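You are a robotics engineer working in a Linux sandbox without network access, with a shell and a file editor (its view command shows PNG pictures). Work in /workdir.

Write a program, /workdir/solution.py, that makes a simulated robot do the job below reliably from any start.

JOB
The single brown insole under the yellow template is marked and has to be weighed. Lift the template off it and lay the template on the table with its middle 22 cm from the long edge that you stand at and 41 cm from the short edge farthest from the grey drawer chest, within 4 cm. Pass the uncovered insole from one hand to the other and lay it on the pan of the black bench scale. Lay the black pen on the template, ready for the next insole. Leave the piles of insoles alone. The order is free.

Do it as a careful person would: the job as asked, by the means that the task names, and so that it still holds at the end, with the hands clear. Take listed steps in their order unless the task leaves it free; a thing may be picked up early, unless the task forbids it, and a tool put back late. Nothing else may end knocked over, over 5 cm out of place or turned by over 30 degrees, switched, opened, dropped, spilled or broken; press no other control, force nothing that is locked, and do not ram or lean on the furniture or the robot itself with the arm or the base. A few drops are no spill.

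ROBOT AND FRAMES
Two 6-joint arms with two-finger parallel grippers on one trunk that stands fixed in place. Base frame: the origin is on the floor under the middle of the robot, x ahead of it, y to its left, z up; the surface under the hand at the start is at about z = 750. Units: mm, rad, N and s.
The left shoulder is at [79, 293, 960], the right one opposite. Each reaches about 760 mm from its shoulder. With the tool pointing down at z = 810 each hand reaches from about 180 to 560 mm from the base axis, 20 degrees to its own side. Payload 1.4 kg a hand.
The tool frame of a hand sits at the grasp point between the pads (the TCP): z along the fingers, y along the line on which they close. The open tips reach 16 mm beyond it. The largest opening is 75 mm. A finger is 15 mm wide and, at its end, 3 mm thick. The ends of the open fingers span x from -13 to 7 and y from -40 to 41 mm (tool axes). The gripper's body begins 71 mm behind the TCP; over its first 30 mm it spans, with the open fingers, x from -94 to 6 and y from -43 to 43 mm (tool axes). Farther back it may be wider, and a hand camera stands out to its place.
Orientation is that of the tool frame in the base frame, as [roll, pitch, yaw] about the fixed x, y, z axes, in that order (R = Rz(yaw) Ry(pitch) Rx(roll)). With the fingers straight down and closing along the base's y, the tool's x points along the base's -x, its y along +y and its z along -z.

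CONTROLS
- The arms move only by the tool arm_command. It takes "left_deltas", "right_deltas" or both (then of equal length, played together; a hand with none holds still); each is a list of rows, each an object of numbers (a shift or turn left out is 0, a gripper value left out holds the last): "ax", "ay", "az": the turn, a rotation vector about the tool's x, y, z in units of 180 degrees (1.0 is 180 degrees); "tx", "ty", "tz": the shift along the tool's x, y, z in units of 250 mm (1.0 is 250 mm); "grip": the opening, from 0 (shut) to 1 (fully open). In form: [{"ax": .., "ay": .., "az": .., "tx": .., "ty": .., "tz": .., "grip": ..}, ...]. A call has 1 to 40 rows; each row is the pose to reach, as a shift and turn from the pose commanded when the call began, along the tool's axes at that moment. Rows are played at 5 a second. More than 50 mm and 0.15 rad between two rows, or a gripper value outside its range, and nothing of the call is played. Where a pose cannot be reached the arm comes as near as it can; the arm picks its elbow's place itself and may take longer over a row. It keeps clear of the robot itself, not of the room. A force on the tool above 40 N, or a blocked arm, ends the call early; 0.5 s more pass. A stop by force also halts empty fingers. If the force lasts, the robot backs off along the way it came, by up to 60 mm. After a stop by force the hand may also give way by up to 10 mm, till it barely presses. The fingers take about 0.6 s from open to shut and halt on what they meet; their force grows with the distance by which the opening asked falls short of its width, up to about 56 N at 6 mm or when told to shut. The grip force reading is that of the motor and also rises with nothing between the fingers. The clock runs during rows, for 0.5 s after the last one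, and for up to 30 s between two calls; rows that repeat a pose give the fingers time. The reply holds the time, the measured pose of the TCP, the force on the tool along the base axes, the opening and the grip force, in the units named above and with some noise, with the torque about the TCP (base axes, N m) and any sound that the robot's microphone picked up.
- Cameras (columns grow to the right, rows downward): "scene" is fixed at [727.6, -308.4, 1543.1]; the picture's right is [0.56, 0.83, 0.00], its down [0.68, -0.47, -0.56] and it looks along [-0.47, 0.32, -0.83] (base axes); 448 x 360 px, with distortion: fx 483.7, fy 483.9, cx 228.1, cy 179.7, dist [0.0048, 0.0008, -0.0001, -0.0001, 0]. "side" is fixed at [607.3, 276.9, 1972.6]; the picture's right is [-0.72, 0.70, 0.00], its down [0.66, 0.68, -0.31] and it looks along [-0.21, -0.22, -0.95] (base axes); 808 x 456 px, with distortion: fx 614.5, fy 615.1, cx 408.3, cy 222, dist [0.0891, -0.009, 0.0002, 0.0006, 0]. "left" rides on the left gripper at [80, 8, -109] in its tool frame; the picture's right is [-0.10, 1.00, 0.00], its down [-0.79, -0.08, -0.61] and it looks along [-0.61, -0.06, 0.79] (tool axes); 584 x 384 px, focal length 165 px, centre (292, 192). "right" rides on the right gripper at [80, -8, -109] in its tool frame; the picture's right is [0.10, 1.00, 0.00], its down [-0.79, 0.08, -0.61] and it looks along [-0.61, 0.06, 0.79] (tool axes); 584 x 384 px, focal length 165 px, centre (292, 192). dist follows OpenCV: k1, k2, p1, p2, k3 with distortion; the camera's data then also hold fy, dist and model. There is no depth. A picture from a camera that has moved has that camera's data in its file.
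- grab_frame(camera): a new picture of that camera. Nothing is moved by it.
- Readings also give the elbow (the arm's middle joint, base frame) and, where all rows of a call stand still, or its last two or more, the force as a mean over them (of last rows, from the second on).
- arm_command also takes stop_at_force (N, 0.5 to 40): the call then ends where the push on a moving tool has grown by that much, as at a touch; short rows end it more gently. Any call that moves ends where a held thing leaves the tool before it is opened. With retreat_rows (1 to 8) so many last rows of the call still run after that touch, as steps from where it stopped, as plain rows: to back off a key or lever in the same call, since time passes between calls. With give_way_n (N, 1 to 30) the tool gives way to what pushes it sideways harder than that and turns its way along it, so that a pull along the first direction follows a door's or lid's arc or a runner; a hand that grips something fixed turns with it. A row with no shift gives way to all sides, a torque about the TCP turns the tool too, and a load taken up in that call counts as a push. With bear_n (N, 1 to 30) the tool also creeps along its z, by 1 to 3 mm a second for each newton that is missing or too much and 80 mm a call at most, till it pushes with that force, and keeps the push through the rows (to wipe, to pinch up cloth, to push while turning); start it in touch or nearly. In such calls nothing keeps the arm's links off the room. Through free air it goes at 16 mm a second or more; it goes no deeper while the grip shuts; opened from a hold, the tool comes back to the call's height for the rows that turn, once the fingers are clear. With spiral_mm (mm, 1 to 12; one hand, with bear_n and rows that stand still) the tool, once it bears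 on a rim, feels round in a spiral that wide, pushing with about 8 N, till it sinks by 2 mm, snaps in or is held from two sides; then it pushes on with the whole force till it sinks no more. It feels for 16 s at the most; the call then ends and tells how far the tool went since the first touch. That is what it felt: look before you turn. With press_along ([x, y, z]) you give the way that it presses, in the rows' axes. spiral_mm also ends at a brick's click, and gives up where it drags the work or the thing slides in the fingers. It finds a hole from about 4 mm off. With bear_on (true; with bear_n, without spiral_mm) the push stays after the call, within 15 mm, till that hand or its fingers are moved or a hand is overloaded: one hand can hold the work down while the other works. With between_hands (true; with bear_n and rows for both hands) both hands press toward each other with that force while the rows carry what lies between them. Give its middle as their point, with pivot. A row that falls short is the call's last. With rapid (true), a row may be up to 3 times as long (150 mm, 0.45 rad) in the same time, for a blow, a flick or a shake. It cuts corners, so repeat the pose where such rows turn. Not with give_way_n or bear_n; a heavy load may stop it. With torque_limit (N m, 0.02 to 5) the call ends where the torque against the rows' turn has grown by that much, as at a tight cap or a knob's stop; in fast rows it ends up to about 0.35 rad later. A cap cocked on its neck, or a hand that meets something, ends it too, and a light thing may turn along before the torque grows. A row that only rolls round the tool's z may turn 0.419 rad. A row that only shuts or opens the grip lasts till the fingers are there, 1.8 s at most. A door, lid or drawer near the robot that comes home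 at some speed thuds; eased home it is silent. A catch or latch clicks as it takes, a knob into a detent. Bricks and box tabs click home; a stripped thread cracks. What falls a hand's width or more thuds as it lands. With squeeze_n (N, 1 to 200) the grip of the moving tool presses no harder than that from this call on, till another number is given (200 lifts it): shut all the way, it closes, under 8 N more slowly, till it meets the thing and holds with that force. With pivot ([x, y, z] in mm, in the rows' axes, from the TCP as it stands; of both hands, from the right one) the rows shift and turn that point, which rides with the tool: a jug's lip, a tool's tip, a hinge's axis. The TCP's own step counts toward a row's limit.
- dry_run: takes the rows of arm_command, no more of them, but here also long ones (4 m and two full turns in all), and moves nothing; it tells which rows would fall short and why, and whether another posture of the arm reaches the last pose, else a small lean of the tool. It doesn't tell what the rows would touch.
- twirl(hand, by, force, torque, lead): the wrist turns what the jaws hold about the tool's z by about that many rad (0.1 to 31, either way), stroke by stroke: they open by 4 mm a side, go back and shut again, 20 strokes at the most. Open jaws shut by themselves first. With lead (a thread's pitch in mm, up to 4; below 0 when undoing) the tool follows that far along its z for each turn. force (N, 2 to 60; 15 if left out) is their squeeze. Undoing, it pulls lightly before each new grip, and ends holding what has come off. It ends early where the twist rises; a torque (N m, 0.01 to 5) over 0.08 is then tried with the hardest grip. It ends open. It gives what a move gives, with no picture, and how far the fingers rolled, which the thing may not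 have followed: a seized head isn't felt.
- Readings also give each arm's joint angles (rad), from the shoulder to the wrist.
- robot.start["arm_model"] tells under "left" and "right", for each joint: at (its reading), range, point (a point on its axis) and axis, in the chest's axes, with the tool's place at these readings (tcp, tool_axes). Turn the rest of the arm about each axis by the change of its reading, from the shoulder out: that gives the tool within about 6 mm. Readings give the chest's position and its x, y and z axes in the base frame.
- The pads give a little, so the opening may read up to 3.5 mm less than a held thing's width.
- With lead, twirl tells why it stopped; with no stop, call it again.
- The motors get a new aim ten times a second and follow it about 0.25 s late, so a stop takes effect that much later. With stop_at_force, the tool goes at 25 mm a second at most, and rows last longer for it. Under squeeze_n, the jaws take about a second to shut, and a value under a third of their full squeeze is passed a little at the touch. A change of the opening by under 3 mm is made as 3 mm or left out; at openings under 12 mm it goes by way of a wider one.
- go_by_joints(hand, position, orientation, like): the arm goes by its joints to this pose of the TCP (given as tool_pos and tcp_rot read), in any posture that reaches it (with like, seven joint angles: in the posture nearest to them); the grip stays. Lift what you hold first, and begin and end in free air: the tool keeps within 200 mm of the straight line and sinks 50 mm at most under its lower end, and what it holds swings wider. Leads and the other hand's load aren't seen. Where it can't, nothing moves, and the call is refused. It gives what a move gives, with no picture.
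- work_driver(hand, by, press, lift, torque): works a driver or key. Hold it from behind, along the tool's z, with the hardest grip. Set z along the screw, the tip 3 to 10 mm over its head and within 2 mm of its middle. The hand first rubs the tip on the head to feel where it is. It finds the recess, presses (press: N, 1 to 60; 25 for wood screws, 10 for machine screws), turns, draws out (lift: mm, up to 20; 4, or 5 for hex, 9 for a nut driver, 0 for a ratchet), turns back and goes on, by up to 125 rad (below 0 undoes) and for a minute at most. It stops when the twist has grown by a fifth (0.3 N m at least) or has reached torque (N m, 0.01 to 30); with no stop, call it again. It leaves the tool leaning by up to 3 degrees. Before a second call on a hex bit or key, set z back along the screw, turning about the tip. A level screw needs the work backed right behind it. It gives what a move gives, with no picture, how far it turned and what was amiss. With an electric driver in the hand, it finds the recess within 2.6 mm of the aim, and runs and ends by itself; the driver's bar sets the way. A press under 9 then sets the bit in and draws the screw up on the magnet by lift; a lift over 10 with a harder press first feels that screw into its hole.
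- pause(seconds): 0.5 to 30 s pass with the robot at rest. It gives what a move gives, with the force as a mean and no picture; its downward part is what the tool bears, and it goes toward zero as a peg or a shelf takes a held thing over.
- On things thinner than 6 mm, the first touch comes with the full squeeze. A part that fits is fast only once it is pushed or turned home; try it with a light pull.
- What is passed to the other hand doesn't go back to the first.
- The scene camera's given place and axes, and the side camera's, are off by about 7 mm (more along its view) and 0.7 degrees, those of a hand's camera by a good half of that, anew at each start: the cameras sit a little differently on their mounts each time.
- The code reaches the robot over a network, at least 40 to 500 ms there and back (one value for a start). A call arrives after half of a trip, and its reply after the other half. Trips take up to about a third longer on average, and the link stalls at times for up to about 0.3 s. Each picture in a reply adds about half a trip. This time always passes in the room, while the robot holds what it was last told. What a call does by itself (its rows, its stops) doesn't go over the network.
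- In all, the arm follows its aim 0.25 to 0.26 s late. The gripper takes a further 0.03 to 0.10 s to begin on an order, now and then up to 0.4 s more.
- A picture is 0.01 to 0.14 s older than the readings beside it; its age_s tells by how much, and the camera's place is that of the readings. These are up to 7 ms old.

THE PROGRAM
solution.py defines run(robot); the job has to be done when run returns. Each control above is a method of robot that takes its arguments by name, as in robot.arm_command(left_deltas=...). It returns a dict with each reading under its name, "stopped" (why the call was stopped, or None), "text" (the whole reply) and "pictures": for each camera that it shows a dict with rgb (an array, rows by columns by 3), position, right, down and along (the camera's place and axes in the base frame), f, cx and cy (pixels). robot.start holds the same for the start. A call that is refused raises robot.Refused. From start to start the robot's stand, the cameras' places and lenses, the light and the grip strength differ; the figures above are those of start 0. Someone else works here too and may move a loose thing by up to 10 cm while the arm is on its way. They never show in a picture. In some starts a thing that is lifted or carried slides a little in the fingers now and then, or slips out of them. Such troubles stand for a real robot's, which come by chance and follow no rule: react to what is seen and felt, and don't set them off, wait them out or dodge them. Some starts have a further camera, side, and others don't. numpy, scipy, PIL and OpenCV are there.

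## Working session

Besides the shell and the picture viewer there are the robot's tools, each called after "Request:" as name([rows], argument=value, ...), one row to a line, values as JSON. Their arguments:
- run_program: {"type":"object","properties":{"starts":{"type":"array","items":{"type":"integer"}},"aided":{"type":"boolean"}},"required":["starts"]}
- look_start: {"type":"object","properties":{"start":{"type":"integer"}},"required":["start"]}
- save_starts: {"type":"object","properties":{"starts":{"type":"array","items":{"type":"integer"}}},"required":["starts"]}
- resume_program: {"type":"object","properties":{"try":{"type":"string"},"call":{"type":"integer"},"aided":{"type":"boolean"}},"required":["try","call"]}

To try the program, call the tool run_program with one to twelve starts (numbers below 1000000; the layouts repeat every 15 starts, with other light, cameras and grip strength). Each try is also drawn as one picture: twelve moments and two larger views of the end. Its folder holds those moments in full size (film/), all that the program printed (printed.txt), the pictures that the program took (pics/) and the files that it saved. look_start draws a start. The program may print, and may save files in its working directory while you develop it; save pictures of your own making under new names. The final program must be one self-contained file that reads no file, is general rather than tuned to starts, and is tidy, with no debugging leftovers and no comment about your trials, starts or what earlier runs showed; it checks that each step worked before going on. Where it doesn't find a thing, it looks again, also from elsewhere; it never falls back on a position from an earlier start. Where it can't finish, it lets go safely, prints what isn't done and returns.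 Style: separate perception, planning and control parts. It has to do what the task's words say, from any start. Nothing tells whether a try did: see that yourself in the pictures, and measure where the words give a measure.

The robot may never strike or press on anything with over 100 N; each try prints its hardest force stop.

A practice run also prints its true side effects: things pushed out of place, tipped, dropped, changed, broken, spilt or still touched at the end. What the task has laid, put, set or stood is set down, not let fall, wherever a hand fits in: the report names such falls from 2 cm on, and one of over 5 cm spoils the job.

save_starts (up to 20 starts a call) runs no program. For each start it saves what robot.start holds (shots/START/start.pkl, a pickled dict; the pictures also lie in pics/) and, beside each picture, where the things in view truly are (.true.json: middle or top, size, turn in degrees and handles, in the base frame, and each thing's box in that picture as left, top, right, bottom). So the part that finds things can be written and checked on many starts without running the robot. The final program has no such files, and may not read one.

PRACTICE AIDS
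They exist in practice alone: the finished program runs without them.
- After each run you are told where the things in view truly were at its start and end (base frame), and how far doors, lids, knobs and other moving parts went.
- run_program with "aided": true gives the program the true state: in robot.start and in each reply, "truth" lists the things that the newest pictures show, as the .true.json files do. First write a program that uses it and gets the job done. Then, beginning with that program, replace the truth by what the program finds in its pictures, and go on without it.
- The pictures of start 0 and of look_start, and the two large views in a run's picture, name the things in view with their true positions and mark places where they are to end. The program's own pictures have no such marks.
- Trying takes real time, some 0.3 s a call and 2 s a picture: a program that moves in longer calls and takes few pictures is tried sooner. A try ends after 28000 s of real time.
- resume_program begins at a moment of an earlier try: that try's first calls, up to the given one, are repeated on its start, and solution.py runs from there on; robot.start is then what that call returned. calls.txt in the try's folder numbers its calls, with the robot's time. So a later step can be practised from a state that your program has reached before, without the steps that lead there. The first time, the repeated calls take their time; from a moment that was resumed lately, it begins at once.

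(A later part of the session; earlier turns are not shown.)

```bash
cd /workdir/dev/src; cat a_head.py; cat b_perc.py
```

```text
"""Uncover the marked insole, pass it from hand to hand onto the scale, and lay the pen on the template.

Lengths are in mm. A pose is a 4 x 4 matrix, in the base frame unless said otherwise. Headings,
yaws and tilts are in degrees, rotation vectors in rad.
"""
from contextlib import suppress
from copy import copy
from dataclasses import dataclass, replace
from itertools import product
from typing import Callable

import cv2
import numpy as np
from numpy.linalg import inv, norm
from scipy.spatial.transform import Rotation

TABLE_Z = 750.0
FROM_LONG_EDGE = 220.0      # where the template's middle belongs
FROM_SHORT_EDGE = 410.0
PAN_Z = TABLE_Z + 18.0
PAN_OFFSET = 18.0           # from the scale's middle to the pan's, away from the display
TIP = np.array([6.0, 0.0, 16.0])    # the fingers' lowest corner when they lean, in the tool frame


class Setback(Exception):
    """A step did not work; it may be tried again."""


class OutOfReach(Setback):
    """No arm gets to the pose."""


# ======================================================================================
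# Geometry
# ======================================================================================

def rot(vector):
    return cv2.Rodrigues(np.asarray(vector, float))[0]


def rotvec(matrix):
    return Rotation.from_matrix(matrix).as_rotvec()


def pose(position=(0, 0, 0), rotation=np.eye(3)):
    result = np.eye(4)
    result[:3, :3], result[:3, 3] = rotation, position
    return result


def flat_pose(xy, z, yaw):
    return pose([xy[0], xy[1], z], rot([0, 0, np.radians(yaw)]))


def raised(frame, height):
    return pose([0, 0, height]) @ frame


def pivoted(tool, turn):
    """A tool's pose after a turn about its fingertips, in its own axes; +y stands it up."""
    return tool @ pose(TIP) @ pose(rotation=rot(turn)) @ pose(-TIP)


def apply(frame, points):
    return np.asarray(points) @ frame[:3, :3].T + frame[:3, 3]


def direction(yaw):
    return np.array([np.cos(np.radians(yaw)), np.sin(np.radians(yaw))])


def bearing(vector):
    return np.degrees(np.arctan2(vector[1], vector[0]))


def yaw_of(frame):
    return bearing(frame[:2, 0])


def levelled(frame):
    return flat_pose(frame[:2, 3], frame[2, 3], yaw_of(frame))


def angle_between(one, other):
    return np.degrees(norm(rotvec(one[:3, :3] @ other[:3, :3].T)))


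def distance(one, other):
    return norm(one[:3, 3] - other[:3, 3])


def apart(one, other):
    """Horizontal distance between two poses."""
    return norm(one[:2, 3] - other[:2, 3])


# ======================================================================================
# Perception: pictures and colours
# ======================================================================================

def sample(image, pixels):
    pixels = pixels.astype(np.float32)
    return cv2.remap(image, pixels[..., 0], pixels[..., 1], cv2.INTER_LINEAR,
                     borderMode=cv2.BORDER_REPLICATE)


def balanced(rgb):
    """The picture without its colour cast and at a set exposure, taking the steel table for pale grey."""
    rgb = rgb.astype(np.float32)
    pixels = cv2.blur(rgb, (3, 3))[::3, ::3].reshape(-1, 3) + 1
    pale = pixels[pixels.min(1) >= np.percentile(pixels.min(1), 70)]
    tints, cast = pale / pale.mean(1, keepdims=True), np.ones(3)
    for tolerance in (0.3, 0.15, 0.08, 0.05):
        alike = (norm(tints - cast, axis=1) < tolerance) & (pale.max(1) < 250)
        if alike.sum() > 20:
            cast = np.median(tints[alike], axis=0)
    gain = np.clip(150 / np.median(pale), 0.75, 1.5)
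    return (gain * np.where(rgb.min(-1, keepdims=True) > 250, rgb, rgb / cast)).astype(np.float32)


class View:
    """A picture with its camera's pose and lens; `free` marks the pixels that show the room."""

    def __init__(self, picture):
        self.rgb = balanced(picture["rgb"])
        axes = np.array([picture["right"], picture["down"], picture["along"]]).T
        self.camera = pose(picture["position"], Rotation.from_matrix(axes).as_matrix())
        self.focal = np.array([picture["f"], picture.get("fy", picture["f"])])
        self.centre = np.array([picture["cx"], picture["cy"]]) - 0.5
        self.radial = picture.get("dist", (0.0, 0.0))[:2]
        self.free = np.zeros(self.rgb.shape[:2], np.float32)
        self.free[3:-3, 3:-3] = 1

    def within(self, frame):
        """The same view, with `frame` in the place of the base frame."""
        other = copy(self)
        other.camera = inv(frame) @ self.camera
        return other

    def project(self, points, frame=np.eye(4)):
        """Pixels of points given in `frame`; those behind the camera fall outside the picture."""
        local = apply(inv(self.camera) @ frame, points)
        ray = local[..., :2] / np.maximum(local[..., 2:], 1e-3)
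        square = np.minimum((ray * ray).sum(-1, keepdims=True), 1.5)
        ray = ray * (1 + self.radial[0] * square + self.radial[1] * square ** 2)
        return np.clip(ray * self.focal + self.centre, -3000, 3000)

    def from_above(self, centre, half, z, step):
        """A square of the plane at height z as seen from above (columns along x, rows along y):
        its colours, which of them are in view, and the points they belong to."""
        offsets = step * np.arange(-int(half / step), int(half / step) + 1)
        xy = np.stack(np.meshgrid(centre[0] + offsets, centre[1] + offsets), -1)
        pixels = self.project(np.dstack([xy, np.full(xy.shape[:2], z)]))
        return sample(self.rgb, pixels), sample(self.free, pixels) > 0.5, xy


def disc(size):
    return cv2.getStructuringElement(cv2.MORPH_ELLIPSE, (size, size))


def yellowness(rgb):
    r, g, b = np.moveaxis(rgb, -1, 0)
    return np.clip(((g - b) - 0.75 * (r - g)) / (r + g + b + 150) / 0.12, 0, 1.2)


def warmth(rgb):
    return np.clip((rgb[..., 0] - rgb[..., 2]) / (rgb[..., 0] + rgb[..., 2] + 60) / 0.2, 0, 1.2)


def redness(rgb):
    """High on the floor and on cardboard, low on all that lies on the table."""
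    red, green = np.moveaxis(cv2.blur(rgb, (3, 3)), -1, 0)[:2]
    return np.clip(((red - green) / (red + green + 10) - 0.135) / 0.05, 0, 1)


def brownness(rgb):
    return warmth(rgb) * np.clip(1.3 - 1.6 * yellowness(rgb), 0, 1)


def brown_patch(rgb):
    return np.minimum(1.6 * brownness(rgb), 1) * (1 - redness(rgb))


def darkness(rgb):
    return -np.log(rgb.max(-1) + 20)


def black_patch(rgb):
    """Colourless and much darker than the table near by."""
    shade = rgb.max(-1)
    near = cv2.blur(cv2.dilate(cv2.medianBlur(shade, 5), disc(15)), (9, 9))
    return np.clip((0.85 - shade / np.maximum(near, 90)) / 0.4, 0, 1) * (1 - np.minimum(2 * warmth(rgb), 1))


def black_streak(rgb):
    """Thin, dark, and with table or template on both sides."""
    shade = rgb.max(-1)
    level = cv2.morphologyEx(shade, cv2.MORPH_CLOSE, disc(13))
    ground = cv2.medianBlur(np.clip(rgb, 0, 255).astype(np.uint8), 15).astype(np.float32)
    contrast = np.clip((1 - shade / (level + 1)) / 0.5, 0, 1)
    return contrast * np.clip((ground.max(-1) - 55) / 30, 0, 1) * np.clip(1.5 - 3 * brownness(ground), 0, 1)


# ======================================================================================
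# Perception: the things' shapes
# ======================================================================================

class Outline:
    """A flat thing, as counter-clockwise rings of corners in its own frame. A corner is
    (x, y, top z, bottom z), with a fifth number where its bottom stands out in y."""

    SPACING = 4.0

    def __init__(self, *rings):
        rings = [np.array([(*corner, 0)[:5] for corner in ring], float) for ring in rings]
        self.tops = [ring[:, :3] for ring in rings]
        self.bottoms = [np.c_[ring[:, 0], ring[:, 1] + ring[:, 4], ring[:, 3]] for ring in rings]
        self.radius = max(norm(top[:, :2], axis=1).max() for top in self.tops)
        samples = []
        for top, bottom in zip(self.tops, self.bottoms):
            for this in range(len(top)):
                side = top[this] - top[this - 1]
                count = round(norm(side[:2]) / self.SPACING)
                for back in (np.arange(count) + 0.5) / max(count, 1):
                    samples.append((top[this] - back * side,
                                    bottom[this] - back * (bottom[this] - bottom[this - 1]),
                                    side / norm(side)))
        self.upper, self.lower, self.tangent = np.moveaxis(np.array(samples), 1, 0)

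    def silhouette(self, view, frame):
        """The rim as the view shows it: points, their pixels, outward normals and weights."""
        eye = apply(inv(frame), view.camera[:3, 3])
        flank_seen = (np.cross(self.tangent, self.upper - self.lower) * (eye - self.upper)).sum(1) > 0
        points = np.where(flank_seen[:, None], self.lower, self.upper)
        pixels = view.project(points, frame)
        along = view.project(points + self.tangent, frame) - pixels
        length = norm(along, axis=1) + 1e-9
        normals = np.c_[-along[:, 1], along[:, 0]] / length[:, None]
        body = np.zeros(view.free.shape, np.uint8)
        for top, bottom in zip(self.tops, self.bottoms):
            a, b = (np.round(16 * view.project(ring, frame)).astype(np.int32) for ring in (top, bottom))
            cv2.fillPoly(body, [a], 255, shift=4)
            for flank in np.stack([a, np.roll(a, -1, 0), np.roll(b, -1, 0), b], 1):
                cv2.fillConvexPoly(body, flank, 255, shift=4)
        seen = (sample(view.free, pixels[None])[0] > 0.5) & (sample(body, (pixels + 2 * normals)[None])[0] < 128)
        return points[seen], pixels[seen], normals[seen], np.minimum(length[seen] * self.SPACING / 3, 1)

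    def kernel(self, yaw, step, band, solid, width):
        """A filter that weighs the inside (all of it if solid, else a band) against a band outside."""
        half = int((self.radius + band) / step) + 2
        mask = np.zeros((2 * half + 1, 2 * half + 1), np.uint8)
        for top in self.tops:
            corners = apply(flat_pose((0, 0), 0, yaw), top * [1, width, 1])[:, :2] / step + half
            cv2.fillPoly(mask, [np.round(16 * corners).astype(np.int32)], 1, shift=4)
        brush = disc(2 * round(band / step) + 1)
        inside = mask if solid else mask - cv2.erode(mask, brush)
        outside = cv2.dilate(mask, brush) - mask
        return (inside / inside.sum() - outside / outside.sum()).astype(np.float32)


def rounded_rectangle(length, width, radius):
    return [(*(np.sign(direction(45 + quarter)) * [length / 2 - radius, width / 2 - radius]
               + radius * direction(quarter + part)), 0, 0)
            for quarter in (0, 90, 180, 270) for part in (0, 30, 60, 90)]


def rod(*sections):
    """The ring of a round bar along x, from its (x, radius) sections."""
    def half(sections, sign):
        x, radius = sections[-1]
        return [(x, sign * radius, 0.1, -0.1) for x, radius in sections] + [(x, 0, radius, -radius)]

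    return half(sections, -1) + half(sections[::-1], 1)


@dataclass(frozen=True, eq=False)
class Thing:
    name: str
    outline: Outline
    rest: float                 # height of its origin over what it lies on
    patch: Callable             # 1 on the thing and 0 round it, in a view from above
    rim: Callable               # falls off at its rim, in any picture
    band: float = 10.0
    solid: bool = True
    slender: bool = False       # too thin for a picture to tell how it leans
    least_match: float = 0.4    # of a search, to be worth a closer look
    least_fit: float = 0.7      # of a fit, to be believed


# The template and the insole have their x from heel to toe, the pen from tip to button.
TEMPLATE = Thing("template", Outline([
@@TPL@@
]), rest=8.0, patch=lambda rgb: np.minimum(1.5 * yellowness(rgb), 1), rim=yellowness)

INSOLE = Thing("insole", Outline([
@@INS@@
]), rest=6.0, patch=brown_patch, rim=brownness, least_fit=0.65)

UNCOVERED = replace(INSOLE, rim=warmth)     # the insole's rim while the template lies on it
HELD_INSOLE = replace(INSOLE, least_match=0.3, least_fit=0.55)     # squashed, and partly hidden
INSOLE_UNDER_TEMPLATE = pose([6, 7, -4])
TEMPLATE_ON_INSOLE = pose([0, 0, 9], rot([np.radians(2.5), 0, 0]))      # over the table
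TEMPLATE_ON_TABLE = 6.0

PEN = Thing("pen", Outline(     # its black parts: cone and grip, core, button
    rod((-71.5, 1.3), (-56, 4.5), (-50, 5), (-22, 5)), rod((30, 3), (55.5, 3)), rod((64, 4.3), (74, 4.3)),
), rest=5.0, patch=black_streak, rim=darkness, band=8.0, slender=True, least_match=0.3, least_fit=0.55)

SCALE = Thing("scale", Outline(rounded_rectangle(220, 170, 20)), rest=PAN_Z - TABLE_Z,
              patch=black_patch, rim=darkness, solid=False, least_match=0.25, least_fit=0.45)
DISPLAY = [(x, y, 0) for x in range(-90, -64, 4) for y in range(-26, 27, 4)]    # on the scale


# ======================================================================================
# Perception: finding and fitting
# ======================================================================================

REACHES = (14, 10, 6, 4, 3, 2, 2)       # pixels within which a fit seeks edges, round by round
WIDE_REACHES = (16, 12, 10, 8, 6, 4, 3, 2, 2)
NARROW_REACHES = (5, 4, 3, 2, 2)
GOOD_FIT = 0.6                          # of a thing whose place is roughly known
SURE_FIT = 0.82


@dataclass
class Sighting:
    pose: np.ndarray
    quality: float              # 0 to 1
    width: float = 1.0          # under 1 where a grip squashes the thing


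def search(view, thing, centre, radius, z, width=1.0):
    """The level poses at height z, within radius of centre, that match the picture; best first."""
    step = 2.0
    colours, seen, xy = view.from_above(centre, radius + thing.outline.radius + 2 * thing.band, z, step)
    evidence = ((thing.patch(colours) - 0.5 * (not thing.slender)) * seen).astype(np.float32)
    scores, yaws = 0.0, 0
    for yaw in range(0, 180, 3):
        kernel = thing.outline.kernel(yaw, step, thing.band, thing.solid, width)
        for turn, turned_kernel in ((0, kernel), (180, kernel[::-1, ::-1].copy())):
            match = cv2.matchTemplate(evidence, turned_kernel, cv2.TM_CCORR)
            scores, yaws = np.maximum(scores, match), np.where(match > scores, yaw + turn, yaws)
    border = len(kernel) // 2
    xy = xy[border:-border, border:-border]
    scores[norm(xy - centre, axis=2) > radius] = 0
    found = []
    while len(found) < 3 and scores.max() > thing.least_match:
        peak = np.unravel_index(scores.argmax(), scores.shape)
        found.append(Sighting(flat_pose(xy[peak], z, yaws[peak]), scores[peak], width))
        scores[norm(xy - xy[peak], axis=2) < 50] = 0
    return found


def find_steps(feature, pixels, normals, reach):
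    """How far along each normal the feature falls off most, and by how much."""
    offsets = np.arange(-reach - 2, reach + 2.01, 0.5)
    profiles = sample(feature, pixels[:, None] + offsets[None, :, None] * normals[:, None])
    step_filter = np.array([0.5, 1, 1, 0.6, 0, -0.6, -1, -1, -0.5]) / 3.1
    fall = np.lib.stride_tricks.sliding_window_view(profiles, 9, axis=1) @ step_filter
    offsets = offsets[4:-4]
    peak = np.clip(np.argmax(fall * (1 - 0.3 * (offsets / reach) ** 2), 1), 1, len(offsets) - 2)
    before, top, after = (fall[np.arange(len(fall)), peak + k] for k in (-1, 0, 1))
    between = np.clip(0.5 * (before - after) / np.minimum(before - 2 * top + after, -1e-6), -1, 1)
    return offsets[peak] + 0.5 * between, top


def adjust(misfit, values, spread, weights, softness):
    """One robust least-squares step on `values`, which are expected within `spread` of zero."""
    now = misfit(values)
    slopes = np.array([(misfit(values + 1e-3 * nudge) - now) / 1e-3 for nudge in np.diag(spread)]).T
    weights = weights / (softness ** 2 + now ** 2)
    normal = slopes.T @ (slopes * weights[:, None]) + np.eye(len(values))
    return values - spread * np.linalg.solve(normal, slopes.T @ (weights * now) + values / spread)


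def nudged(frame, values):
    return pose(frame[:3, 3] + values[:3], rot(values[3:6]) @ frame[:3, :3])


def fit(view, thing, guess, width=1.0, reaches=REACHES, held=False):
    """The full pose near `guess` that lays the thing's rim on the edges in the picture.
    A `held` thing is fitted in the tool frame, and can only slide and swing between the pads."""
    feature = thing.rim(view.rgb)
    lean = 0.03 if thing.slender else 0.15
    leeway = (8, 2, 8, 0.015, lean, 0.015) if held else (50, 50, 20, lean, lean, 0.5)
    spread = np.array([*leeway, 0.02 if width < 1 else 1e-4])
    values = np.zeros(7)

    def frame(v):
        return nudged(guess, v) @ np.diag([1, width + v[6], 1, 1])

    for reach in reaches:
        points, pixels, normals, weights = thing.outline.silhouette(view, frame(values))
        if len(points) < 12:
            return Sighting(guess, 0.0, width)
        grain = np.maximum(0.7 * view.focal[0] / norm(apply(frame(values), points) - view.camera[:3, 3], axis=1), 1)
        offsets, falls = find_steps(feature, pixels, normals * grain[:, None], reach)
        edges, clear = pixels + normals * (grain * offsets)[:, None], falls > 0.25

        def misfit(v):
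            return ((view.project(points, frame(v)) - edges) * normals).sum(1) / grain

        for _ in range(4):
            values = adjust(misfit, values, spread, weights * clear, max(0.6, reach / 3))
    agreed = clear & (abs(misfit(values)) < 1.2)
    quality = weights @ agreed / max(weights.sum(), 0.2 * len(thing.outline.upper))
    return Sighting(nudged(guess, values), quality, width + values[6])


def identify(view, thing, expected, z, known=None, radius=160.0, width=1.0):
    """The thing in a hand's view, at about height z and near its expected pose, or None.
    Where it is `known` to have been last, it may be half hidden."""
    guesses = [match.pose for match in search(view, thing, expected[:2, 3], radius, z, width)]
    too_high = 45 if thing.slender else 24      # the top of a pile is higher than that
    half_hidden = None
    for guess in guesses + [expected]:
        found = fit(view, thing, guess, width, WIDE_REACHES)
        if not -30 < found.pose[2, 3] - z < too_high:
            continue
        if found.quality > thing.least_fit:
            return found
        if found.quality > 0.47 and known is not None and apart(found.pose, known) < 20:
            half_hidden = half_hidden or found
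    return half_hidden


def refit(view, thing, last, width=1.0, held=False):
    """The best fit near the last pose. A wide reach may catch on things behind, so a narrow one is
    tried as well; a slender thing may have one end propped up."""
    fits = [fit(view, thing, last, width, reaches, held) for reaches in (REACHES, NARROW_REACHES)]
    if thing.slender and not held and max(one.quality for one in fits) < 0.7:
        fits += [fit(view, thing, last @ pose([0, 0, 9], rot([0, pitch, 0]))) for pitch in (0.12, -0.12)]
    return max(fits, key=lambda one: one.quality)


def fit_held(view, thing, last, width, grip_y):
    """A held thing in the tool frame, where it was last or swung about the fingertips, or None.
    It takes a sure fit to believe that it has swung."""
    for swing in (0, 0.3, -0.3):
        now = refit(view, thing, pivoted(np.eye(4), (0, swing, 0)) @ last, width, held=True)
        between_fingers = abs(apply(inv(now.pose), TIP)[1] - grip_y * width) < 6
        if between_fingers and now.quality > (GOOD_FIT if angle_between(now.pose, last) < 3.5 else SURE_FIT):
            return now
    return None


def uprighting(view, up):
    """The turn about a view's camera that makes the direction `up` vertical."""
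    eye = view.camera[:3, 3]
    return pose(eye) @ pose(rotation=rot(np.cross(up, [0, 0, 1]))) @ pose(-eye)


def level_by(view, template):
    """Turn a hand's view about its camera until the table under the sighted template lies level,
    and return the height at which the table then lies."""
    grounds = [template @ pose([0, 0, -TEMPLATE_ON_TABLE])]
    insole = fit(view, UNCOVERED, template @ INSOLE_UNDER_TEMPLATE)
    if insole.quality > GOOD_FIT:
        grounds = [template @ inv(TEMPLATE_ON_INSOLE), insole.pose @ pose([0, 0, -INSOLE.rest])]
    turn = uprighting(view, np.mean([ground[:3, 2] for ground in grounds], axis=0))
    view.camera = turn @ view.camera
    return np.mean([(turn @ ground)[2, 3] for ground in grounds])


def pan_of(view, scale):
    """The pan's pose, with its x pointing away from the scale's pale green display."""
    def green(frame):
        return np.mean(sample(view.rgb, view.project(DISPLAY, frame)[None])[0] @ [-0.5, 1, -0.5])

    ends = (scale, scale @ flat_pose((0, 0), 0, 180))
    return levelled(max(ends, key=green) @ pose([PAN_OFFSET, 0, 0]))


def share_taken(view, taken, points, frame):
    """How many of these points, given in `frame`, the view shows in front of a marked pixel."""
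    return sample(taken * view.free, view.project(points, frame)[None]).mean()


def fuller_side(plus, minus):
    """+1 or -1 for the side whose room is clearly more taken than the other's, else 0."""
    return np.sign(plus - minus) if max(plus, minus) > max(0.1, 2 * min(plus, minus)) else 0


def cramped_finger(view, tool, opening):
    """The side, along the tool's y, where a finger has no room beside the insole: at its tip for
    the template or the scale, higher up for a pile."""
    low = (black_patch(view.rgb) > 0.6) | (yellowness(view.rgb) > 0.6)
    high = brown_patch(view.rgb) > 0.5

    def share(taken, side, lowest, highest):
        flank = np.array([(6 - rise * across, side * (opening / 2 + 8 + 0.29 * rise), 16 - rise)
                          for rise in range(0, 61, 3) for across in np.linspace(0, 1, 6)])
        heights = apply(tool, flank)[:, 2] - apply(tool, flank[0])[2]
        return share_taken(view, taken, flank[(lowest <= heights) & (heights <= highest)], tool)

    return fuller_side(*(max(share(low, side, -1, 12), share(high, side, 30, 44)) for side in (1, -1)))


def overhung_side(view, insole):
    """The side, along the insole's y, where a leaning pile reaches to it or over it."""
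    piles = brown_patch(view.rgb) > 0.5
    lanes = ([(x, 52 * side, 30) for x in range(-100, 101, 5)] for side in (1, -1))
    return fuller_side(*(share_taken(view, piles, lane, insole) for lane in lanes))


# ======================================================================================
# Perception: the table's edges
# ======================================================================================

@dataclass
class Edge:
    normal: np.ndarray          # points onto the table
    point: np.ndarray           # middle of the stretch that was seen
    length: float

    def depth(self, xy):
        """How far inside the edge a point lies."""
        return (np.asarray(xy) - self.point) @ self.normal


def table_rim(view, z=TABLE_Z):
    """Points where the steel top ends against the floor, with their inward directions."""
    colours, seen, xy = view.from_above((450, 100), 650, z, 2.0)
    smooth = cv2.blur(colours, (3, 3))
    outside = cv2.morphologyEx(((redness(colours) > 0.5) & seen).astype(np.uint8), cv2.MORPH_OPEN, disc(3))
    grey = (smooth.min(-1) > 60) & (warmth(smooth) < 0.35) & seen
    top = cv2.morphologyEx(grey.astype(np.uint8), cv2.MORPH_OPEN, disc(3))
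    rim = (top > cv2.erode(top, disc(3))) & (cv2.dilate(outside, disc(11)) > 0)
    slope = cv2.GaussianBlur(top.astype(np.float32), (0, 0), 3)
    inward = np.dstack(np.gradient(slope)[::-1])[rim]
    return xy[rim], inward / (norm(inward, axis=1, keepdims=True) + 1e-9)


def straight_edge(points, inward, yaws):
    """The longest straight stretch of rim whose inward direction has one of these yaws."""
    best = np.zeros((0, 2)), None
    for normal in map(direction, yaws):
        facing = points[inward @ normal > 0.9]
        if len(facing) > len(best[0]):
            depth = np.sort(facing @ normal)
            start = depth[np.argmax(np.searchsorted(depth, depth + 5) - np.arange(len(depth)))]
            on_line = facing[abs(facing @ normal - start - 2.5) <= 2.5]
            if len(on_line) > len(best[0]):
                best = on_line, normal
    on_line, rough = best
    if len(on_line) < 25:
        return None
    normal = np.linalg.svd(on_line - on_line.mean(0), full_matrices=False)[2][1]
    return Edge(normal * np.sign(normal @ rough), on_line.mean(0), 2.0 * len(on_line) / abs(rough).max())


def long_edge(rim):
    """The edge that the robot stands at."""
    edge = straight_edge(*rim, np.arange(-80, 81, 1.0))
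    return edge if edge and edge.length > 150 and -450 < edge.depth((0, 0)) < 0 else None


def short_edge(rim, front, inner):
    """The edge at the robot's left, beyond the point `inner`; the drawer chest stands at the
    table's other end."""
    points, inward = rim
    yaw = bearing(front.normal) - 90
    plausible = (front.depth(points) > 15) & ((inner - points) @ direction(yaw) > 60)
    edge = straight_edge(points[plausible], inward[plausible], yaw + np.arange(-6, 6.1, 1.0))
    return edge if edge and edge.length > 90 else None


# ======================================================================================
# Perception: the hand cameras
# ======================================================================================

# A finger's outline as its camera sees it, in the tool frame, with y from the finger's pad.
FINGER = np.array([(-31.3, 0.6, -17.5), (-5.1, -0.2, 13.9), (6.4, 0.7, 15.4), (4.8, 2.8, 18.6),
                   (5.5, 7.7, -11.5), (6.6, 21.1, -46.3)])
FINGER_SAMPLES = (12, 3, 1, 6, 12)
FINGER_ROOT = np.array([(6, 35, -71), (-60, 0, -60)])
GRIPPER_BODY = np.array(list(product((-94, 6), (-52, 52), (-66, -130))), float)


def nominal_mount(side):
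    """The pose of a hand's camera in its tool frame, as the robot reckons with it."""
    sign = 1 if side == "left" else -1
    axes = [[-0.0975 * sign, -0.7869, -0.6093], [0.9952, -0.0771 * sign, -0.0596 * sign],
            [0, -0.6122, 0.7907]]
    return pose([80.2, 7.85 * sign, -109.2], Rotation.from_matrix(axes).as_matrix())


def both_fingers(corners, opening):
    return [(corners + [0, opening / 2, 0]) * [1, sign, 1] for sign in (1, -1)]


def mask_gripper(view, tool, opening):
    """Take the pixels that the hand itself covers out of the view."""
    parts = both_fingers(np.vstack([FINGER, FINGER_ROOT]), opening) + [GRIPPER_BODY]
    covered = np.zeros(view.free.shape, np.uint8)
    for part in parts:
        pixels = np.round(view.project(part, tool)).astype(np.int32)
        cv2.fillPoly(covered, [cv2.convexHull(pixels) if part is GRIPPER_BODY else pixels], 1)
    view.free[cv2.dilate(covered, disc(5)) > 0] = 0


def fit_mount(view, nominal, opening):
    """Where the camera really sits on the hand, from the fingers' outline in its picture."""
    points, tangents = [], []
    for sign, corners in zip((1, -1), both_fingers(FINGER, opening)):
        for a, b, count in zip(corners, corners[1:], FINGER_SAMPLES):
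            points += [a + (b - a) * (k + 0.5) / count for k in range(count)]
            tangents += [sign * (b - a) / norm(b - a)] * count
    points, tangents = np.array(points), np.array(tangents)

    def outline(values):
        tool = view.camera @ inv(nudged(nominal, values))
        pixels = view.project(points, tool)
        along = view.project(points + 0.3 * tangents, tool) - pixels
        return pixels, np.c_[along[:, 1], -along[:, 0]] / norm(along, axis=1, keepdims=True)

    feature = darkness(view.rgb)
    smooth = cv2.GaussianBlur(feature, (0, 0), 1)
    shifts = np.array(list(product(range(-14, 15), repeat=2)), float)[:, None]
    mm_per_pixel = norm(nominal[:3, 3]) / view.focal[0]
    trials = []
    for forward in range(-15, 16, 3):
        pixels, normals = outline(np.r_[nominal[:3, 2] * forward, 0, 0, 0])
        falls = sample(smooth, pixels - 1.5 * normals + shifts) - sample(smooth, pixels + 1.5 * normals + shifts)
        scores = np.clip(falls, -0.1, 0.3).mean(1)
        trials.append((scores.max(), *(-mm_per_pixel * shifts[scores.argmax(), 0]), forward))
    values = np.r_[nominal[:3, :3] @ max(trials)[1:], 0, 0, 0]
    spread = np.array([5, 5, 5, 0.003, 0.003, 0.003])
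    for reach in (4, 3, 2, 2):
        pixels, normals = outline(values)
        offsets, falls = find_steps(feature, pixels, normals, reach)
        edges = pixels + normals * offsets[:, None]
        values = adjust(lambda v: ((outline(v)[0] - edges) * normals).sum(1), values, spread,
                        2.5 * (falls > 0.15), 0.7)
    return Sighting(nudged(nominal, values), np.mean((abs(offsets) < 0.8) & (falls > 0.15)))
```

```bash
cd /workdir/dev/src; cat c_plan.py; cat d_ctrl.py
```

```text
# ======================================================================================
# Planning
# ======================================================================================

CARRY = 38.0                        # how high things are carried over the table
MOST_TILT = 49.0                    # beyond this a hand's camera comes too near the table
EASY = 0.2                          # rad from the joints' limits that count as easy reach


def tool_pose(tip, heading, tilt):
    """Fingertips at `tip`, leaning forward by `tilt` along `heading`, the camera behind them."""
    axes = rot([0, 0, np.radians(heading)]) @ rot([0, -np.radians(tilt), 0]) @ np.diag([-1.0, 1, -1])
    return pose(np.asarray(tip, float) - axes @ TIP, axes)


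class Kinematics:
    """One arm's chain of joints, to tell beforehand how well it reaches a pose."""

    ELBOW, STRAIGHTEST = 2, 0.3     # the robot stretches an arm no further than this

    def __init__(self, start, side):
        model = start["arm_model"][side]
        moving = [k for k, (low, high) in enumerate(model["range"]) if high > low]
        chest = pose(start["chest position"], np.array(start["chest axes"]).T)
        self.home = np.array(model["at"])[moving]
        self.low, self.high = np.array(model["range"])[moving].T
        self.points = apply(chest, np.array(model["point"])[moving])
        axes = np.array(model["axis"])[moving] @ chest[:3, :3].T
        self.axes = axes / norm(axes, axis=1, keepdims=True)
        self.tool = chest @ pose(model["tcp"], Rotation.from_matrix(np.array(model["tool_axes"]).T).as_matrix())

    def forward(self, angles):
        """The tool's pose and its Jacobian."""
        links, points, axes = np.eye(4), [], []
        for axis, point, angle in zip(self.axes, self.points, angles - self.home):
            points.append(apply(links, point))
            axes.append(links[:3, :3] @ axis)
            turn = rot(axis * angle)
            links = links @ pose(point - turn @ point, turn)
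        tool = links @ self.tool
        return tool, np.hstack([np.cross(axes, tool[:3, 3] - points), axes]).T

    def margin(self, target):
        """The joints' least distance from their limits at this pose; -1 if it is out of reach."""
        angles, scale = self.home, np.array([1, 1, 1, 200, 200, 200.0])
        for _ in range(40):
            tool, jacobian = self.forward(angles)
            error = np.r_[target[:3, 3] - tool[:3, 3], rotvec(target[:3, :3] @ tool[:3, :3].T)] * scale
            if norm(error) < 0.5:
                room = np.minimum(angles - self.low, self.high - angles)
                return min(room.min(), 0.4 * (angles[self.ELBOW] - self.STRAIGHTEST))
            jacobian = jacobian * scale[:, None]
            change = np.linalg.solve(jacobian.T @ jacobian + 30 * np.eye(6), jacobian.T @ error)
            angles = np.clip(angles + change * min(1, 0.4 / abs(change).max()), self.low, self.high)
        return -1.0

    def ease(self, *targets):
        least = np.inf
        for target in targets:
            least = min(least, self.margin(target))
            if least < 0:
                break
        return least


@dataclass(frozen=True)
class Grip:
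    """A way to take a thing by its two long sides. Places are those of the fingertips in its frame."""
    x: float
    y: float
    heights: tuple              # from the lowest to the highest that still holds
    slack: float                # how far off to the side the open fingers still clear it
    opening: float
    squeeze: float
    holds: tuple                # openings that mean it is held
    soft_width: float = 0.0     # of a thing that squashes: its width here
    heading: float = 0.0        # 0: the hand comes from the thing's -x end, 180: from the other
    tilt: float = 35.0
    roll: float = 0.0           # about the thing's x

    def at(self, frame, height=0.0, back=0.0):
        tip = pose((self.x - back * direction(self.heading)[0], self.y, height),
                   rot([np.radians(self.roll), 0, 0]))
        return frame @ tip @ tool_pose((0, 0, 0), self.heading, self.tilt)

    def variants(self, tilts):
        return [replace(self, heading=self.heading + turn, tilt=tilt) for tilt in tilts for turn in (0, 180)]


TEMPLATE_GRIP = Grip(-23, 2, (-10, 5.5), 3.5, opening=44, squeeze=35, holds=(28, 41))
TEMPLATE_END_GRIP = replace(TEMPLATE_GRIP, x=-90, y=1, opening=52, holds=(35, 46))
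HEEL_GRIP = Grip(-80, -1.7, (-9, 0), 5, opening=75, squeeze=18, holds=(34, 62), soft_width=63, tilt=42)
WAIST_GRIP = Grip(-25, -4, (-9, 0), 6, opening=75, squeeze=18, holds=(32, 62), soft_width=60, heading=180)
TAKING_GRIP = replace(WAIST_GRIP, x=-10, y=-4.5, heights=(-11, -2), soft_width=61, tilt=42)
PEN_GRIP = Grip(0, 0, (-25, 7), 8, opening=34, squeeze=15, holds=(3, 14))

# To swing the insole's heel toward +y, the shut fingertips come down on that side, pass behind the
# heel and push it back aslant.
HEEL_PUSH = Grip(-135, 42, (-4.5, 0), 9, opening=4, squeeze=0, holds=(0, 0), roll=-15)
HEEL_PUSH_PATH = ((-148, 30), (-148, -23), (-134, -23), (-124, -5), (-114, 14), (-104, 32))


@dataclass
class Load:
    """What a hand holds."""
    thing: Thing
    grip: Grip
    in_hand: np.ndarray         # its pose in the tool frame
    lean: np.ndarray            # how it seemed to lean while it was level: the arm's own error
    haven: np.ndarray           # where to put it down if the step fails
    width: float = 1.0


def first_easy(options, ease, enough=EASY, least=0.0):
    """The first option that is easily reached, else the one that is reached best."""
    best, best_ease = None, least
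    for option in options:
        value = ease(*option)
        if value >= enough:
            return option
        if value > best_ease:
            best, best_ease = option, value
    if best is None:
        raise OutOfReach("it is out of reach")
    return best


def first_reached(arm, tools):
    """The first of these poses that the arm reaches and can rise from, else the last."""
    return next((tool for tool in tools if arm.kinematics.ease(tool, raised(tool, 60)) > EASY / 3), tools[-1])


def plan_move(arms, grips, source, targets=None):
    """An arm, a grip and the first of the targets such that the arm can pick and lay the thing."""
    source = levelled(source)

    def ease(arm, grip, target):
        return arm.kinematics.ease(grip.at(source), grip.at(target), grip.at(source, 60), grip.at(target, 60))

    for least, target in product((EASY / 2, 0.0), targets or [source]):
        with suppress(OutOfReach):
            return first_easy(product(arms, grips, [target]), ease, least=least)
    raise OutOfReach("it is out of reach")


def plan_lay(arm, grip, targets):
    return first_easy(product(targets),
                      lambda target: arm.kinematics.ease(grip.at(target), grip.at(target, 60)))[0]


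def plan_hold(arm, target):
    """The tool's pose that brings its load to the target. A load that has turned in the fingers is
    righted as far as the arm and its camera allow, and raised by what it then still hangs down."""
    load, target = arm.load, target @ pose(rotation=arm.load.lean)
    exact = target @ inv(load.in_hand)
    plain = pivoted(exact, rotvec((inv(exact) @ load.grip.at(target))[:3, :3]))
    least = [-0.3, np.radians(load.grip.tilt - MOST_TILT), -0.3]
    righting = np.clip(rotvec((inv(plain) @ exact)[:3, :3]), least, 0.3)
    tool = first_reached(arm, [pivoted(plain, righting), pivoted(plain, righting / 2), plain])
    rim = load.thing.outline.upper
    return raised(tool, max((apply(target, rim) - apply(tool @ load.in_hand, rim))[:, 2]))


def plan_release(arm, grip):
    """The pose to which the open hand stands up, lest its leaning fingers stay wedged on the insole."""
    turns = np.radians(grip.tilt - 12) * np.outer((1, 0.5, 0), (0, 1, 0))
    return first_reached(arm, [raised(pivoted(arm.commanded, turn), 7) for turn in turns])


def plan_lookout(arms, xy, headings, back=55.0, z=TABLE_Z + 125):
    """An arm, and a pose from which its camera sees the table round xy, ahead of the fingers' way."""
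    poses = [tool_pose((*(xy - (back + more) * direction(heading)), z), heading, tilt)
             for heading in headings for more in (0, 40, 100) for tilt in (20, 30, 40)]
    return first_easy(product(arms, poses), lambda arm, lookout: arm.kinematics.ease(lookout))


def plan_handover(giver, taker, goal, z):
    """Where the insole changes hands: low over the table near its edge, where the taking hand
    could also pick it up, and with the giving hand's camera clear of the pile at the left."""
    def spot(shift, turn):
        forward, sideways = direction(turn)
        xy = apply(goal, [45 - FROM_LONG_EDGE + 127 * forward, 200 - 220 * sideways - shift, 0])
        return flat_pose(xy, z, yaw_of(goal) - turn)

    def ease(place):
        return min(giver.kinematics.ease(HEEL_GRIP.at(place)),
                   taker.kinematics.ease(TAKING_GRIP.at(place, -45), TAKING_GRIP.at(place, 60, 30)))

    spots = (spot(shift, turn) for shift in range(0, 250, 25) for turn in (45, 55, 35))
    return first_easy(product(spots), ease, enough=0.35)[0]


def agreeing(edges):
    """Of weighted sightings of one edge, the group with the most weight that agrees."""
    groups = [[(other, weight) for other, weight in edges if abs(other.depth(edge.point)) < 35]
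              for edge, _ in edges]
    return max(groups, key=weight_of, default=[])


def weight_of(edges):
    return sum(weight for _, weight in edges)


def template_goal(front, side):
    """The template's middle, from weighted sightings of the long and the short edge."""
    normal = sum(edge.normal * weight for edge, weight in front)
    normal /= norm(normal)
    across = direction(bearing(normal) - 90)
    goal = np.zeros(2)
    for axis, edges, inset in ((normal, front, FROM_LONG_EDGE), (across, side, FROM_SHORT_EDGE)):
        offsets, weights = zip(*((edge.point @ axis, weight) for edge, weight in edges))
        goal += (np.average(offsets, weights=weights) + inset) * axis
    return flat_pose(goal, TABLE_Z + TEMPLATE.rest, bearing(normal))


def turned(frame, turns):
    return [frame @ flat_pose((0, 0), 0, turn) for turn in turns]


def pan_targets(pan):
    """Across the scale by choice, which leaves its display and button free."""
    return turned(raised(pan, INSOLE.rest), (-90, -75, -105, -60, 90, 75, 60, -30, 0, 30, 180, 150, -150))


def pen_targets(template):
    """Along the template by choice, else across its forefoot, where it is wide and flat."""
    return (turned(template @ pose([20, 1, 2 + PEN.rest]), (0, 180))
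            + turned(template @ pose([55, 1, PEN.rest]), (45, 225, 90, 270, -45, 135)))


def pen_grips(tries):
    """By its middle, else nearer the hand for more reach; narrower and elsewhere after failed tries."""
    grip = PEN_GRIP if tries < 3 else replace(PEN_GRIP, x=15 * (tries % 3 - 1), opening=22, slack=5)
    return grip.variants((30, 38)) + [replace(grip, x=-18, tilt=44), replace(grip, x=18, heading=180, tilt=44)]


# ======================================================================================
# Control
# ======================================================================================

TRAVEL_Z = TABLE_Z + 110.0          # fingertip height at which an empty hand crosses the table
FULL_OPENING = 75.0


class Link:
    """The robot and its latest readings."""

    def __init__(self, robot):
        self.robot, self.readings = robot, robot.start

    def command(self, **arguments):
        try:
            self.readings = self.robot.arm_command(**arguments)
        except self.robot.Refused as refusal:
            raise Setback(f"a move was refused: {refusal}") from None
        return self.readings

    def go_by_joints(self, **arguments):
        with suppress(self.robot.Refused):
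            self.readings = self.robot.go_by_joints(**arguments)

    def pause(self, seconds):
        self.readings = self.robot.pause(seconds=seconds)

    def view(self, camera):
        return View(self.robot.grab_frame(camera=camera)["pictures"][camera])


class Arm:
    def __init__(self, link, side):
        self.link, self.side = link, side
        self.kinematics = Kinematics(link.readings, side)
        self.mount = Sighting(nominal_mount(side), 0.0)
        self.commanded = self.tool
        self.load = None
        sign = 1 if side == "left" else -1
        self.parking = tool_pose((270, 380 * sign, TABLE_Z + 230), 15 * sign, 0)

    def reading(self, name):
        return self.link.readings[f"{self.side}_{name}"]

    @property
    def tool(self):
        return pose(self.reading("tool_pos"), Rotation.from_euler("xyz", self.reading("tcp_rot")).as_matrix())

    @property
    def tip(self):
        return apply(self.tool, TIP)

    def feels(self, grip):
        """Whether the fingers press on something as wide as this grip expects."""
        return grip.holds[0] < self.reading("opening") < grip.holds[1] and self.reading("grasp_force") > 2

    def check_load(self):
        """Raise a setback if what the hand held is gone."""
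        if self.load is None or self.feels(self.load.grip):
            return
        self.link.pause(1.0)
        if not self.feels(self.load.grip):
            lost, self.load = self.load, None
            raise Setback(f"the {lost.thing.name} slipped out of the {self.side} hand")

    def play(self, target, step=35.0, opening=None, repeat=0, **options):
        """Take the commanded pose straight to the target; return why the call was stopped, if it was."""
        change = inv(self.commanded) @ target
        shift, turn = change[:3, 3], rotvec(change[:3, :3])
        count = int(np.clip(np.ceil(max(norm(shift) / step, norm(turn) / 0.12)), 1, 40 - repeat))
        rows = []
        for share in np.minimum(np.arange(1, count + repeat + 1) / count, 1):
            values = np.r_[shift / 250, turn / np.pi] * share
            rows.append(dict(zip(("tx", "ty", "tz", "ax", "ay", "az"), values.tolist())))
            if opening is not None:
                rows[-1]["grip"] = min(opening / FULL_OPENING, 1.0)
        reply = self.link.command(**{f"{self.side}_deltas": rows}, **options)
        self.commanded = target
        if reply["stopped"] or "out of reach" in reply["text"] or distance(self.tool, target) > 32:
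            self.stay()
        return reply["stopped"]

    def stay(self):
        """Make the pose that the hand has got to its commanded one, from which the next rows count."""
        self.commanded = self.tool
        self.link.go_by_joints(hand=self.side, position=list(self.reading("tool_pos")),
                               orientation=list(self.reading("tcp_rot")), like=list(self.reading("joint angles")))

    def move(self, target, **options):
        """Like play, but a stop is a setback, unless it was a false alarm about the load."""
        for _ in range(3):
            stopped = self.play(target, **options)
            self.check_load()
            if not stopped:
                return
            if "left the tool" not in stopped:
                break
        raise Setback(f"the {self.side} arm was {stopped}")

    def settle(self, target, tolerance=2.0, **options):
        """Go to the target, correcting for the sag and friction of the soft joints."""
        for attempt in range(5):
            tool = self.tool
            offset = self.commanded[:3, 3] - tool[:3, 3]
            twist = rotvec(self.commanded[:3, :3] @ tool[:3, :3].T)
            if attempt == 0 and abs(target[2, 3] - tool[2, 3]) > 30:
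                offset, twist = np.zeros(3), np.zeros(3)
            self.move(nudged(target, np.r_[np.clip(offset, -20, 20), np.clip(twist, -0.06, 0.06)]), **options)
            if norm(self.tip - apply(target, TIP)) < tolerance:
                return
        if norm(self.tip - apply(target, TIP)) > 15:
            raise Setback(f"the {self.side} hand does not get to its place")

    def rise(self, height, **options):
        self.move(raised(self.tool, height), **options)

    def travel(self, target, **options):
        """Take an empty hand to a pose, keeping it over the things on the table."""
        if apart(self.tool, target) > 40 or angle_between(self.tool, target) > 25:
            if self.tip[2] < TRAVEL_Z - 25:
                self.rise(TRAVEL_Z - self.tip[2])
            if angle_between(self.tool, target) > 110:
                self.move(self.parking)     # the short way round may lead past the wrist's limit
            if apply(target, TIP)[2] < TRAVEL_Z - 25:
                self.move(raised(target, TRAVEL_Z - 25 - apply(target, TIP)[2]), **options)
        self.move(target, **options)
        if distance(self.tool, target) > 20 or angle_between(self.tool, target) > 6:
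            self.settle(target, 10)

    def park(self):
        if apart(self.tool, self.parking) > 20:
            self.travel(self.parking, opening=FULL_OPENING)

    def touch_down(self, depth):
        """Sink plumb in small steps until the hand stays behind its command, at most by `depth`."""
        plumb, floor, free_lag = self.tip[:2], self.tool[2, 3] - depth, 17.0
        for _ in range(int(depth / 2.5) + 16):
            before = self.tool[2, 3]
            self.move(pose([*np.clip(0.5 * (plumb - self.tip[:2]), -1, 1), -2.5]) @ self.commanded)
            now = self.tool[2, 3]
            lag = now - self.commanded[2, 3]
            if before - now > 1.5 and lag < 16:
                free_lag = max(lag, 5.0)
            if lag > free_lag + 4:
                return True
            if now <= floor:
                break
        return False

    def close(self, grip):
        """Shut the fingers where they are; tell whether they hold the thing."""
        for _ in range(3):
            if not self.play(self.commanded, opening=0, repeat=3, squeeze_n=grip.squeeze):
                break
        return self.feels(grip)

    def open(self, opening):
        """Let go by a few millimetres first, so that a round thing comes to rest between the fingers."""
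        if self.load is not None:
            self.load = None
            self.play(self.commanded, opening=self.reading("opening") + 6, repeat=4)
        self.play(self.commanded, opening=opening, repeat=1)

    def look(self, calibrate=False):
        """A picture from the hand's camera, and the tool's pose at that moment."""
        view = self.link.view(self.side)
        nominal, opening = nominal_mount(self.side), self.reading("opening")
        tool = view.camera @ inv(nominal)
        if calibrate:
            self.mount = max(self.mount, fit_mount(view, nominal, opening), key=lambda mount: mount.quality)
        view.camera = tool @ self.mount.pose
        mask_gripper(view, tool, opening)
        return view, tool
```

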